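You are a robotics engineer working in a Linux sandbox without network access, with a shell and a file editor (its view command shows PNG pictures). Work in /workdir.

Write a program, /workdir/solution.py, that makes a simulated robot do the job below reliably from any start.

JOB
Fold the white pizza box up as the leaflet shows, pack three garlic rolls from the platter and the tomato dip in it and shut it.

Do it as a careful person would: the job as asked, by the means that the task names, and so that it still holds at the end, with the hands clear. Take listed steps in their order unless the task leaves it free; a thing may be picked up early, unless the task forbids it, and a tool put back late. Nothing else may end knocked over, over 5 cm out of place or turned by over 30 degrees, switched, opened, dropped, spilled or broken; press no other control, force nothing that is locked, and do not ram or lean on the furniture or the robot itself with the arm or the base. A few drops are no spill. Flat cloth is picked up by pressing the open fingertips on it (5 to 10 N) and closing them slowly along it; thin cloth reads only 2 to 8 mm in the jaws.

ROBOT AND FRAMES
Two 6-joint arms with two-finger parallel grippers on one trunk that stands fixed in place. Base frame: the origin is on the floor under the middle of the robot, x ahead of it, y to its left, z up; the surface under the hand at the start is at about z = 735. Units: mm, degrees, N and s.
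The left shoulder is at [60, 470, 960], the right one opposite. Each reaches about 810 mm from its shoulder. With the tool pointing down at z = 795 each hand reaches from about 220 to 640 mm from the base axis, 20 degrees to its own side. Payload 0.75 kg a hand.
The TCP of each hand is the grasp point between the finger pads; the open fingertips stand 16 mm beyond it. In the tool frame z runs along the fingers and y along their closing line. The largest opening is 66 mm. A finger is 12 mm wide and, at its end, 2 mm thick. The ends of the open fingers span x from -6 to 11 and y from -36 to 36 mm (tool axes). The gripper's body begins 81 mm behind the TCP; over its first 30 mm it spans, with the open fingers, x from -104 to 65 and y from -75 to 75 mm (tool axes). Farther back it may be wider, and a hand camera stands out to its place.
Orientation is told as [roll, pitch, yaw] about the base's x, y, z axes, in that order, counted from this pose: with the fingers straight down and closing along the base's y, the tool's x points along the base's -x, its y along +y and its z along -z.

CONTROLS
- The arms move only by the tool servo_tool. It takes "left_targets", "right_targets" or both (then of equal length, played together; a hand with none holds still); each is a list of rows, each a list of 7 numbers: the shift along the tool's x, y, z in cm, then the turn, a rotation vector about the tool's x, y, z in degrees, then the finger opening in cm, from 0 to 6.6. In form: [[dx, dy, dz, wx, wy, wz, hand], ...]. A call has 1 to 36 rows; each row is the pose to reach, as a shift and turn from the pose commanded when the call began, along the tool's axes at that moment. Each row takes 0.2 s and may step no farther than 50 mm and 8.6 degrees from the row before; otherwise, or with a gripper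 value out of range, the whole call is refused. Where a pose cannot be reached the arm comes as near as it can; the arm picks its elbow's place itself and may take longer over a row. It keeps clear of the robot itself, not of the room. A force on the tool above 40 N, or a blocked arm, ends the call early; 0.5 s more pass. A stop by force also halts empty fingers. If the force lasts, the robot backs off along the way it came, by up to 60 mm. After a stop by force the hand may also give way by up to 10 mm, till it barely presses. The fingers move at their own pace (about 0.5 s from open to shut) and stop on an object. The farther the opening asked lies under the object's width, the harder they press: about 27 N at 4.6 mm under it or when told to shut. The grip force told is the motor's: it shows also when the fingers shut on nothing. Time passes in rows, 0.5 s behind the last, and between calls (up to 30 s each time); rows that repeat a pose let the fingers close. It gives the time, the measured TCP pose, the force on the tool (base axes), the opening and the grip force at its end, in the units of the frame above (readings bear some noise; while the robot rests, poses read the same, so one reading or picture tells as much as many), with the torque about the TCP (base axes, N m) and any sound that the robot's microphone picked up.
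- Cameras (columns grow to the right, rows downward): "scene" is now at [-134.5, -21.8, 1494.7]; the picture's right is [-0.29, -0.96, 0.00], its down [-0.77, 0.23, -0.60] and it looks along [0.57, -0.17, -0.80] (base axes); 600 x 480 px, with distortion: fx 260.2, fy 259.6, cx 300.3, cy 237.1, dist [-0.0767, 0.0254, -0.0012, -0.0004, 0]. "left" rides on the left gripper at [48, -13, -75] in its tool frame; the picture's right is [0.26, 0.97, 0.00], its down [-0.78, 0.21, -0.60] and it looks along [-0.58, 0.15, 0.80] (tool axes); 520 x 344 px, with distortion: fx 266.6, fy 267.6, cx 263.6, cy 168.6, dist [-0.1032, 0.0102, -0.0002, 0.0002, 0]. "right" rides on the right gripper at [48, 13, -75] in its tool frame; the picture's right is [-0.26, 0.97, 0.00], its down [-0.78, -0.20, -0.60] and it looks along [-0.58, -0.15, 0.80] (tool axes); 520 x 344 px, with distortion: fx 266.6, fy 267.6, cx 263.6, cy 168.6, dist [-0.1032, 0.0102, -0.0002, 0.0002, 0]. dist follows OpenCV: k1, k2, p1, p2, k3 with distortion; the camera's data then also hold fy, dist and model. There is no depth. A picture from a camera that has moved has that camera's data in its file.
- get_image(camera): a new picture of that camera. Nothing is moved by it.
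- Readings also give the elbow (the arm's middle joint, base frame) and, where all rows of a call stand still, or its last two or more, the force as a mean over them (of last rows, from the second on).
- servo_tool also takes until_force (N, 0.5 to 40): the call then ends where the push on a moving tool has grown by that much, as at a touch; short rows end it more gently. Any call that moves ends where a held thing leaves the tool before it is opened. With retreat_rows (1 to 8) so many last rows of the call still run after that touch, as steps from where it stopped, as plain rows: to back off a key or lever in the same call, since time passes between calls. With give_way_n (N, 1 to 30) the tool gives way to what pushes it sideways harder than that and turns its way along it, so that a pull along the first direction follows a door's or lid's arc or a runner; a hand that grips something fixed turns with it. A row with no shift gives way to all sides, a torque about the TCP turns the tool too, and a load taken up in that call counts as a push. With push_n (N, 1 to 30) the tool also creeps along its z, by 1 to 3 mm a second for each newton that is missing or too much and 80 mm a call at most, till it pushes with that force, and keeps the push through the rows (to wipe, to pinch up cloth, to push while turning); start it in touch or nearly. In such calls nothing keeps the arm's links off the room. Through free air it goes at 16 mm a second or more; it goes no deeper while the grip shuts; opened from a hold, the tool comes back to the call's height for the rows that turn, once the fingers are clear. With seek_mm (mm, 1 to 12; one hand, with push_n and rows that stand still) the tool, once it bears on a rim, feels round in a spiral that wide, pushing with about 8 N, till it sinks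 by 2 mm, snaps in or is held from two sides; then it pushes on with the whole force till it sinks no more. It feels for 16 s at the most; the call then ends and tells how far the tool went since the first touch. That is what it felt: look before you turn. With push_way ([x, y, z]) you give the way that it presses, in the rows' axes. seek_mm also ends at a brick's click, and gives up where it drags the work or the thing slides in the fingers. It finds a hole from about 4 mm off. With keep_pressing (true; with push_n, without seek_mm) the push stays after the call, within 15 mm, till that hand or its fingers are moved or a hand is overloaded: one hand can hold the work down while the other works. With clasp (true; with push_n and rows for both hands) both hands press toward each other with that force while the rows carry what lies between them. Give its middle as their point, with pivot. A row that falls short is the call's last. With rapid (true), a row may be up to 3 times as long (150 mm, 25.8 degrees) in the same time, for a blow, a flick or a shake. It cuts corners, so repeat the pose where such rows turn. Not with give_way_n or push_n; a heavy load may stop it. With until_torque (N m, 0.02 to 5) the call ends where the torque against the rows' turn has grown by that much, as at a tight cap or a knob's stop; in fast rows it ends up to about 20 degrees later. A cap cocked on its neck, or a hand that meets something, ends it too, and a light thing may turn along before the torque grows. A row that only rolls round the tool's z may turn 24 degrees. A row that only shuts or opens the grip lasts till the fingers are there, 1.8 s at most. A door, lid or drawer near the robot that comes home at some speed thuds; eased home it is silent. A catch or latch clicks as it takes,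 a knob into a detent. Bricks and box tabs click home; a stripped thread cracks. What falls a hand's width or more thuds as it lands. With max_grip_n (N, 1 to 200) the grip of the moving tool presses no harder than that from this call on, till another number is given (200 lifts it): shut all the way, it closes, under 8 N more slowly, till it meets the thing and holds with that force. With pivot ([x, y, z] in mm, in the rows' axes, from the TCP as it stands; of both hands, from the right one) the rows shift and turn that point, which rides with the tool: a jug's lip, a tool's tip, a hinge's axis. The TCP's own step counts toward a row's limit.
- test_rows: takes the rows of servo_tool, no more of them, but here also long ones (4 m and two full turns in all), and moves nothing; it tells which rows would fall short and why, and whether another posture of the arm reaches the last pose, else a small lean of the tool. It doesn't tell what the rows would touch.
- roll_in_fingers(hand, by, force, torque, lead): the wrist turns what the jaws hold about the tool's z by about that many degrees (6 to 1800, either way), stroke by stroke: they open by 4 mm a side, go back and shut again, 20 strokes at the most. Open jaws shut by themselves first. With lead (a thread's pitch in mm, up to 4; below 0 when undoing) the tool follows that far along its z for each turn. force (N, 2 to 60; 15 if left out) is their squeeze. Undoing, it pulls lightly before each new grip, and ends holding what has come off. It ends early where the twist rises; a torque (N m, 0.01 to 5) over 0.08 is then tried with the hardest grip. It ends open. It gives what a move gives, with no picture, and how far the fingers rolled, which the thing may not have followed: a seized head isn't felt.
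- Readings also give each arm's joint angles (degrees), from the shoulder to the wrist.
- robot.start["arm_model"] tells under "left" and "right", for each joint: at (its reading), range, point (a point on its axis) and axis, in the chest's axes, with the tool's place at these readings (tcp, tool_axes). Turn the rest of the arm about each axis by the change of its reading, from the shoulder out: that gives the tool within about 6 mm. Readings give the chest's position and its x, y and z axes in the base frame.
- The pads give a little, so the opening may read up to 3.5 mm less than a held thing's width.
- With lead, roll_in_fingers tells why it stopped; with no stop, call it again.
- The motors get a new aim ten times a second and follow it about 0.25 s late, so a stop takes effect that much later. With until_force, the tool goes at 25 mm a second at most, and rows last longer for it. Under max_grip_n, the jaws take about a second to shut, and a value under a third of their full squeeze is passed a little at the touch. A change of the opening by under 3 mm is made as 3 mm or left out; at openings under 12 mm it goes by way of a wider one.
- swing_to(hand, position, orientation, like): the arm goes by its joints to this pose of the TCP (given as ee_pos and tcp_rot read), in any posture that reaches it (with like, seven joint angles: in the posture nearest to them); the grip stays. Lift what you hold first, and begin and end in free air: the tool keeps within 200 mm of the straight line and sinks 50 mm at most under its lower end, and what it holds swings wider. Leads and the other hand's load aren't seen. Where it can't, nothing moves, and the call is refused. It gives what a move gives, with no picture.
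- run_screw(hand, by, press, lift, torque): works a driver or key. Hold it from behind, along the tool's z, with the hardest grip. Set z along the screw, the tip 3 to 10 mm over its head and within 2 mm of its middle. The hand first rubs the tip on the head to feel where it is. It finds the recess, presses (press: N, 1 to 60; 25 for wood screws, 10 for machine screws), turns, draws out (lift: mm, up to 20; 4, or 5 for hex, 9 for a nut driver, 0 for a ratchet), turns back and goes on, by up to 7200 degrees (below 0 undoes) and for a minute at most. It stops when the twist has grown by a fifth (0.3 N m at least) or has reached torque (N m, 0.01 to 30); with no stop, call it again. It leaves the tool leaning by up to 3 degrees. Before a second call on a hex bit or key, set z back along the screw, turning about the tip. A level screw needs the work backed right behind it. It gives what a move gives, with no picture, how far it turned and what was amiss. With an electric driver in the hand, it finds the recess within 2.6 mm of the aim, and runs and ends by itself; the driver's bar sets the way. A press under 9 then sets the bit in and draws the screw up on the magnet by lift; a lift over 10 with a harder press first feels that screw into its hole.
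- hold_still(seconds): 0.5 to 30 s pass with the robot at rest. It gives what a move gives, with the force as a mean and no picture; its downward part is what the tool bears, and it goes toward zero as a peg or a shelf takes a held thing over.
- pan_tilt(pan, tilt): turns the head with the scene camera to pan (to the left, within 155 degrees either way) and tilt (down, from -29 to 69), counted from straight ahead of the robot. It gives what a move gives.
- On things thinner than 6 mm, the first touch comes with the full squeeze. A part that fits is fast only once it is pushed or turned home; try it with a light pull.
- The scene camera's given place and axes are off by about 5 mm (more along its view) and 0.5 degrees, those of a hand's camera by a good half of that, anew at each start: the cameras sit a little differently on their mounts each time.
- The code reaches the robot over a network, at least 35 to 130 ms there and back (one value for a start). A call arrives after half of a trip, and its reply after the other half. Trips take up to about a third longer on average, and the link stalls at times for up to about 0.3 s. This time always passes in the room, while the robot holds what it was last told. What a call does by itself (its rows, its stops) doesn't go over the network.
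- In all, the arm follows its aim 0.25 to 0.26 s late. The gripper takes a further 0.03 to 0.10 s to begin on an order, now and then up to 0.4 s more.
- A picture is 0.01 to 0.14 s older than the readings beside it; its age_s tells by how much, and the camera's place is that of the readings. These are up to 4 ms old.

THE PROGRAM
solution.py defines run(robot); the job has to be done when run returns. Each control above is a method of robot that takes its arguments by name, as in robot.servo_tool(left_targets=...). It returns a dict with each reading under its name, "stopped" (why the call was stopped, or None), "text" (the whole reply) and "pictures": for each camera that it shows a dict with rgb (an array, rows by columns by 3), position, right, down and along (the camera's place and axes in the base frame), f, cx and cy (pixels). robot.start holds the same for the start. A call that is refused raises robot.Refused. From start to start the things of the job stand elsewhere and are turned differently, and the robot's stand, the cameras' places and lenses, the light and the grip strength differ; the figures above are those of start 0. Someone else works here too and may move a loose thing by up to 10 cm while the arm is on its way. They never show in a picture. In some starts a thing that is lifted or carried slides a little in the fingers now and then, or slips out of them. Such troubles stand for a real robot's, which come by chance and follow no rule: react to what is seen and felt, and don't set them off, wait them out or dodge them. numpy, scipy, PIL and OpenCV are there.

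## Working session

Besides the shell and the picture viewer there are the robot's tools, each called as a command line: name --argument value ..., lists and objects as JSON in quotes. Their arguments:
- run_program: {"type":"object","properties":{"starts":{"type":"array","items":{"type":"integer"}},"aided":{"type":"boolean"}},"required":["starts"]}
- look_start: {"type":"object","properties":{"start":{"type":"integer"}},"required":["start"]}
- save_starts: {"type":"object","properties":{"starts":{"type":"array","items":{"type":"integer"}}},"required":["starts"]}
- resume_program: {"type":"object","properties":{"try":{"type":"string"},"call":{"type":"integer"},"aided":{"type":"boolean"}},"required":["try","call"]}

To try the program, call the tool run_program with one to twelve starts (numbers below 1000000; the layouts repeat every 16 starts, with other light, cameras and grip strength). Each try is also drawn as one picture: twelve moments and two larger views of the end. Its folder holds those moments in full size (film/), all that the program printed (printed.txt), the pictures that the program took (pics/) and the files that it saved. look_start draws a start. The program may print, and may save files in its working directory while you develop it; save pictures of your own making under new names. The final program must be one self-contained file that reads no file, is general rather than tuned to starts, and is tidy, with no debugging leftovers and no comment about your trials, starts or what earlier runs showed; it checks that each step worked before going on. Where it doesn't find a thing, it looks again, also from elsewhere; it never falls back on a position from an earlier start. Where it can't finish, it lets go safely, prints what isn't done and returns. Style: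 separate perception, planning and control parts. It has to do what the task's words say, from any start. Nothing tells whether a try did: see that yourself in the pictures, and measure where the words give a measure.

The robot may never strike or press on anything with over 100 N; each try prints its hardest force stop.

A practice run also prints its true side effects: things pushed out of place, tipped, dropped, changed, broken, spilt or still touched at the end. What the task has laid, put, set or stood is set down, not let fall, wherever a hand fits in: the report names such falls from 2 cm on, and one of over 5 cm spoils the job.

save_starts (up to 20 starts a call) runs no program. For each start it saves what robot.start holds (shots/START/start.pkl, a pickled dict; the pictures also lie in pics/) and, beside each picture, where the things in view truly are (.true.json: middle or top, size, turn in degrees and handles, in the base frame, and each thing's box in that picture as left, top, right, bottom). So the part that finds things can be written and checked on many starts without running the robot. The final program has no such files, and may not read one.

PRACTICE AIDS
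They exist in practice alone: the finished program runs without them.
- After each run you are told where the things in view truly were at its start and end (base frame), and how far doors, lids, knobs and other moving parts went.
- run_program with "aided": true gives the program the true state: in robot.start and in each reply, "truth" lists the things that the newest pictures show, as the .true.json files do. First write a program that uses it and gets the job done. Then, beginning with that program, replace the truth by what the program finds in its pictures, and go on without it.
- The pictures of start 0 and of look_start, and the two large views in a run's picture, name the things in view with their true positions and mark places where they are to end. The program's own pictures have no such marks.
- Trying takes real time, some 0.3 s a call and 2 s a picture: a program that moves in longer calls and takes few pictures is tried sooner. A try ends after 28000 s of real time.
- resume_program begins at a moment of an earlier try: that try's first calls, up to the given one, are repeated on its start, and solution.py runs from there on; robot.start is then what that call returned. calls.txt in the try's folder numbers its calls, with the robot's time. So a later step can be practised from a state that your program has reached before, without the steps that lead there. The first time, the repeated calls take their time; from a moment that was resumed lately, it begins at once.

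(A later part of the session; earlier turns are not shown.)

View /workdir/tmp/a.jpg

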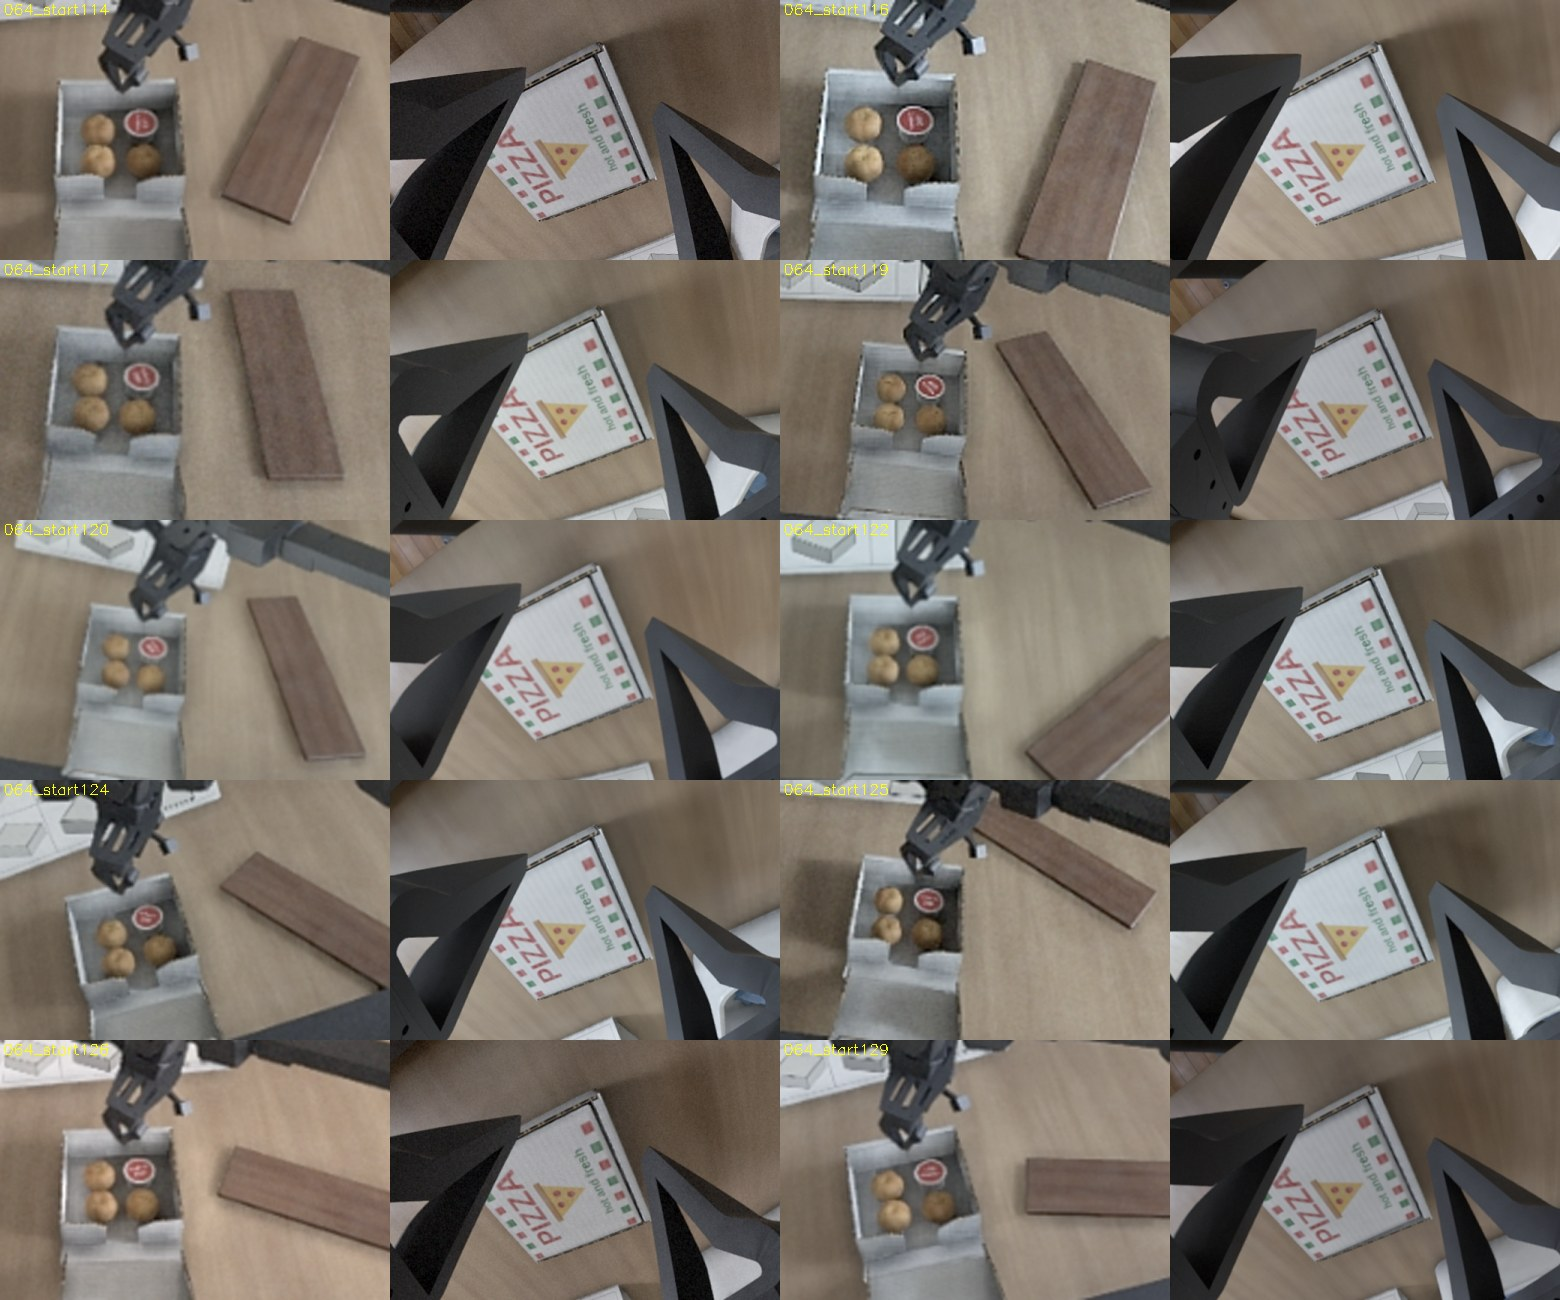

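```bash
cd /workdir && cat tmp/ends.py; ls -d tries/* 2>/dev/null | tail -20; ls
```

```text
exec(open('dev/vis.py').read())
ims=[]
for d in sorted(glob.glob('runs/%s_*'%sys.argv[1])):
    f=sorted(glob.glob(d+'/pics/*_scene.png'))[-1]; p=json.load(open(f[:-4]+'.json')); p['rgb']=np.array(Image.open(f).convert('RGB')); v=View(p)
    u,w=v.project(vec(450,-130,750)).astype(int); a=np.pad(p['rgb'],((100,100),(100,100),(0,0)))[w+40:w+160,u+10:u+190]
    a=cv2.resize((255*(a/255)**.7).astype(np.uint8),(390,260),interpolation=cv2.INTER_CUBIC); cv2.putText(a,d[5:],(3,14),0,.5,(255,255,0))
    b=np.array(Image.open(sorted(glob.glob(d+'/pics/*_left.png'))[-1]).convert('RGB')); b=cv2.resize((255*(b/255)**.75).astype(np.uint8),(390,260),interpolation=cv2.INTER_AREA)
    ims+=[a,b]
sheet(ims,4)
dev
mk.sh
old
pics
runs
shots
solution.py
src
start0
tmp
```

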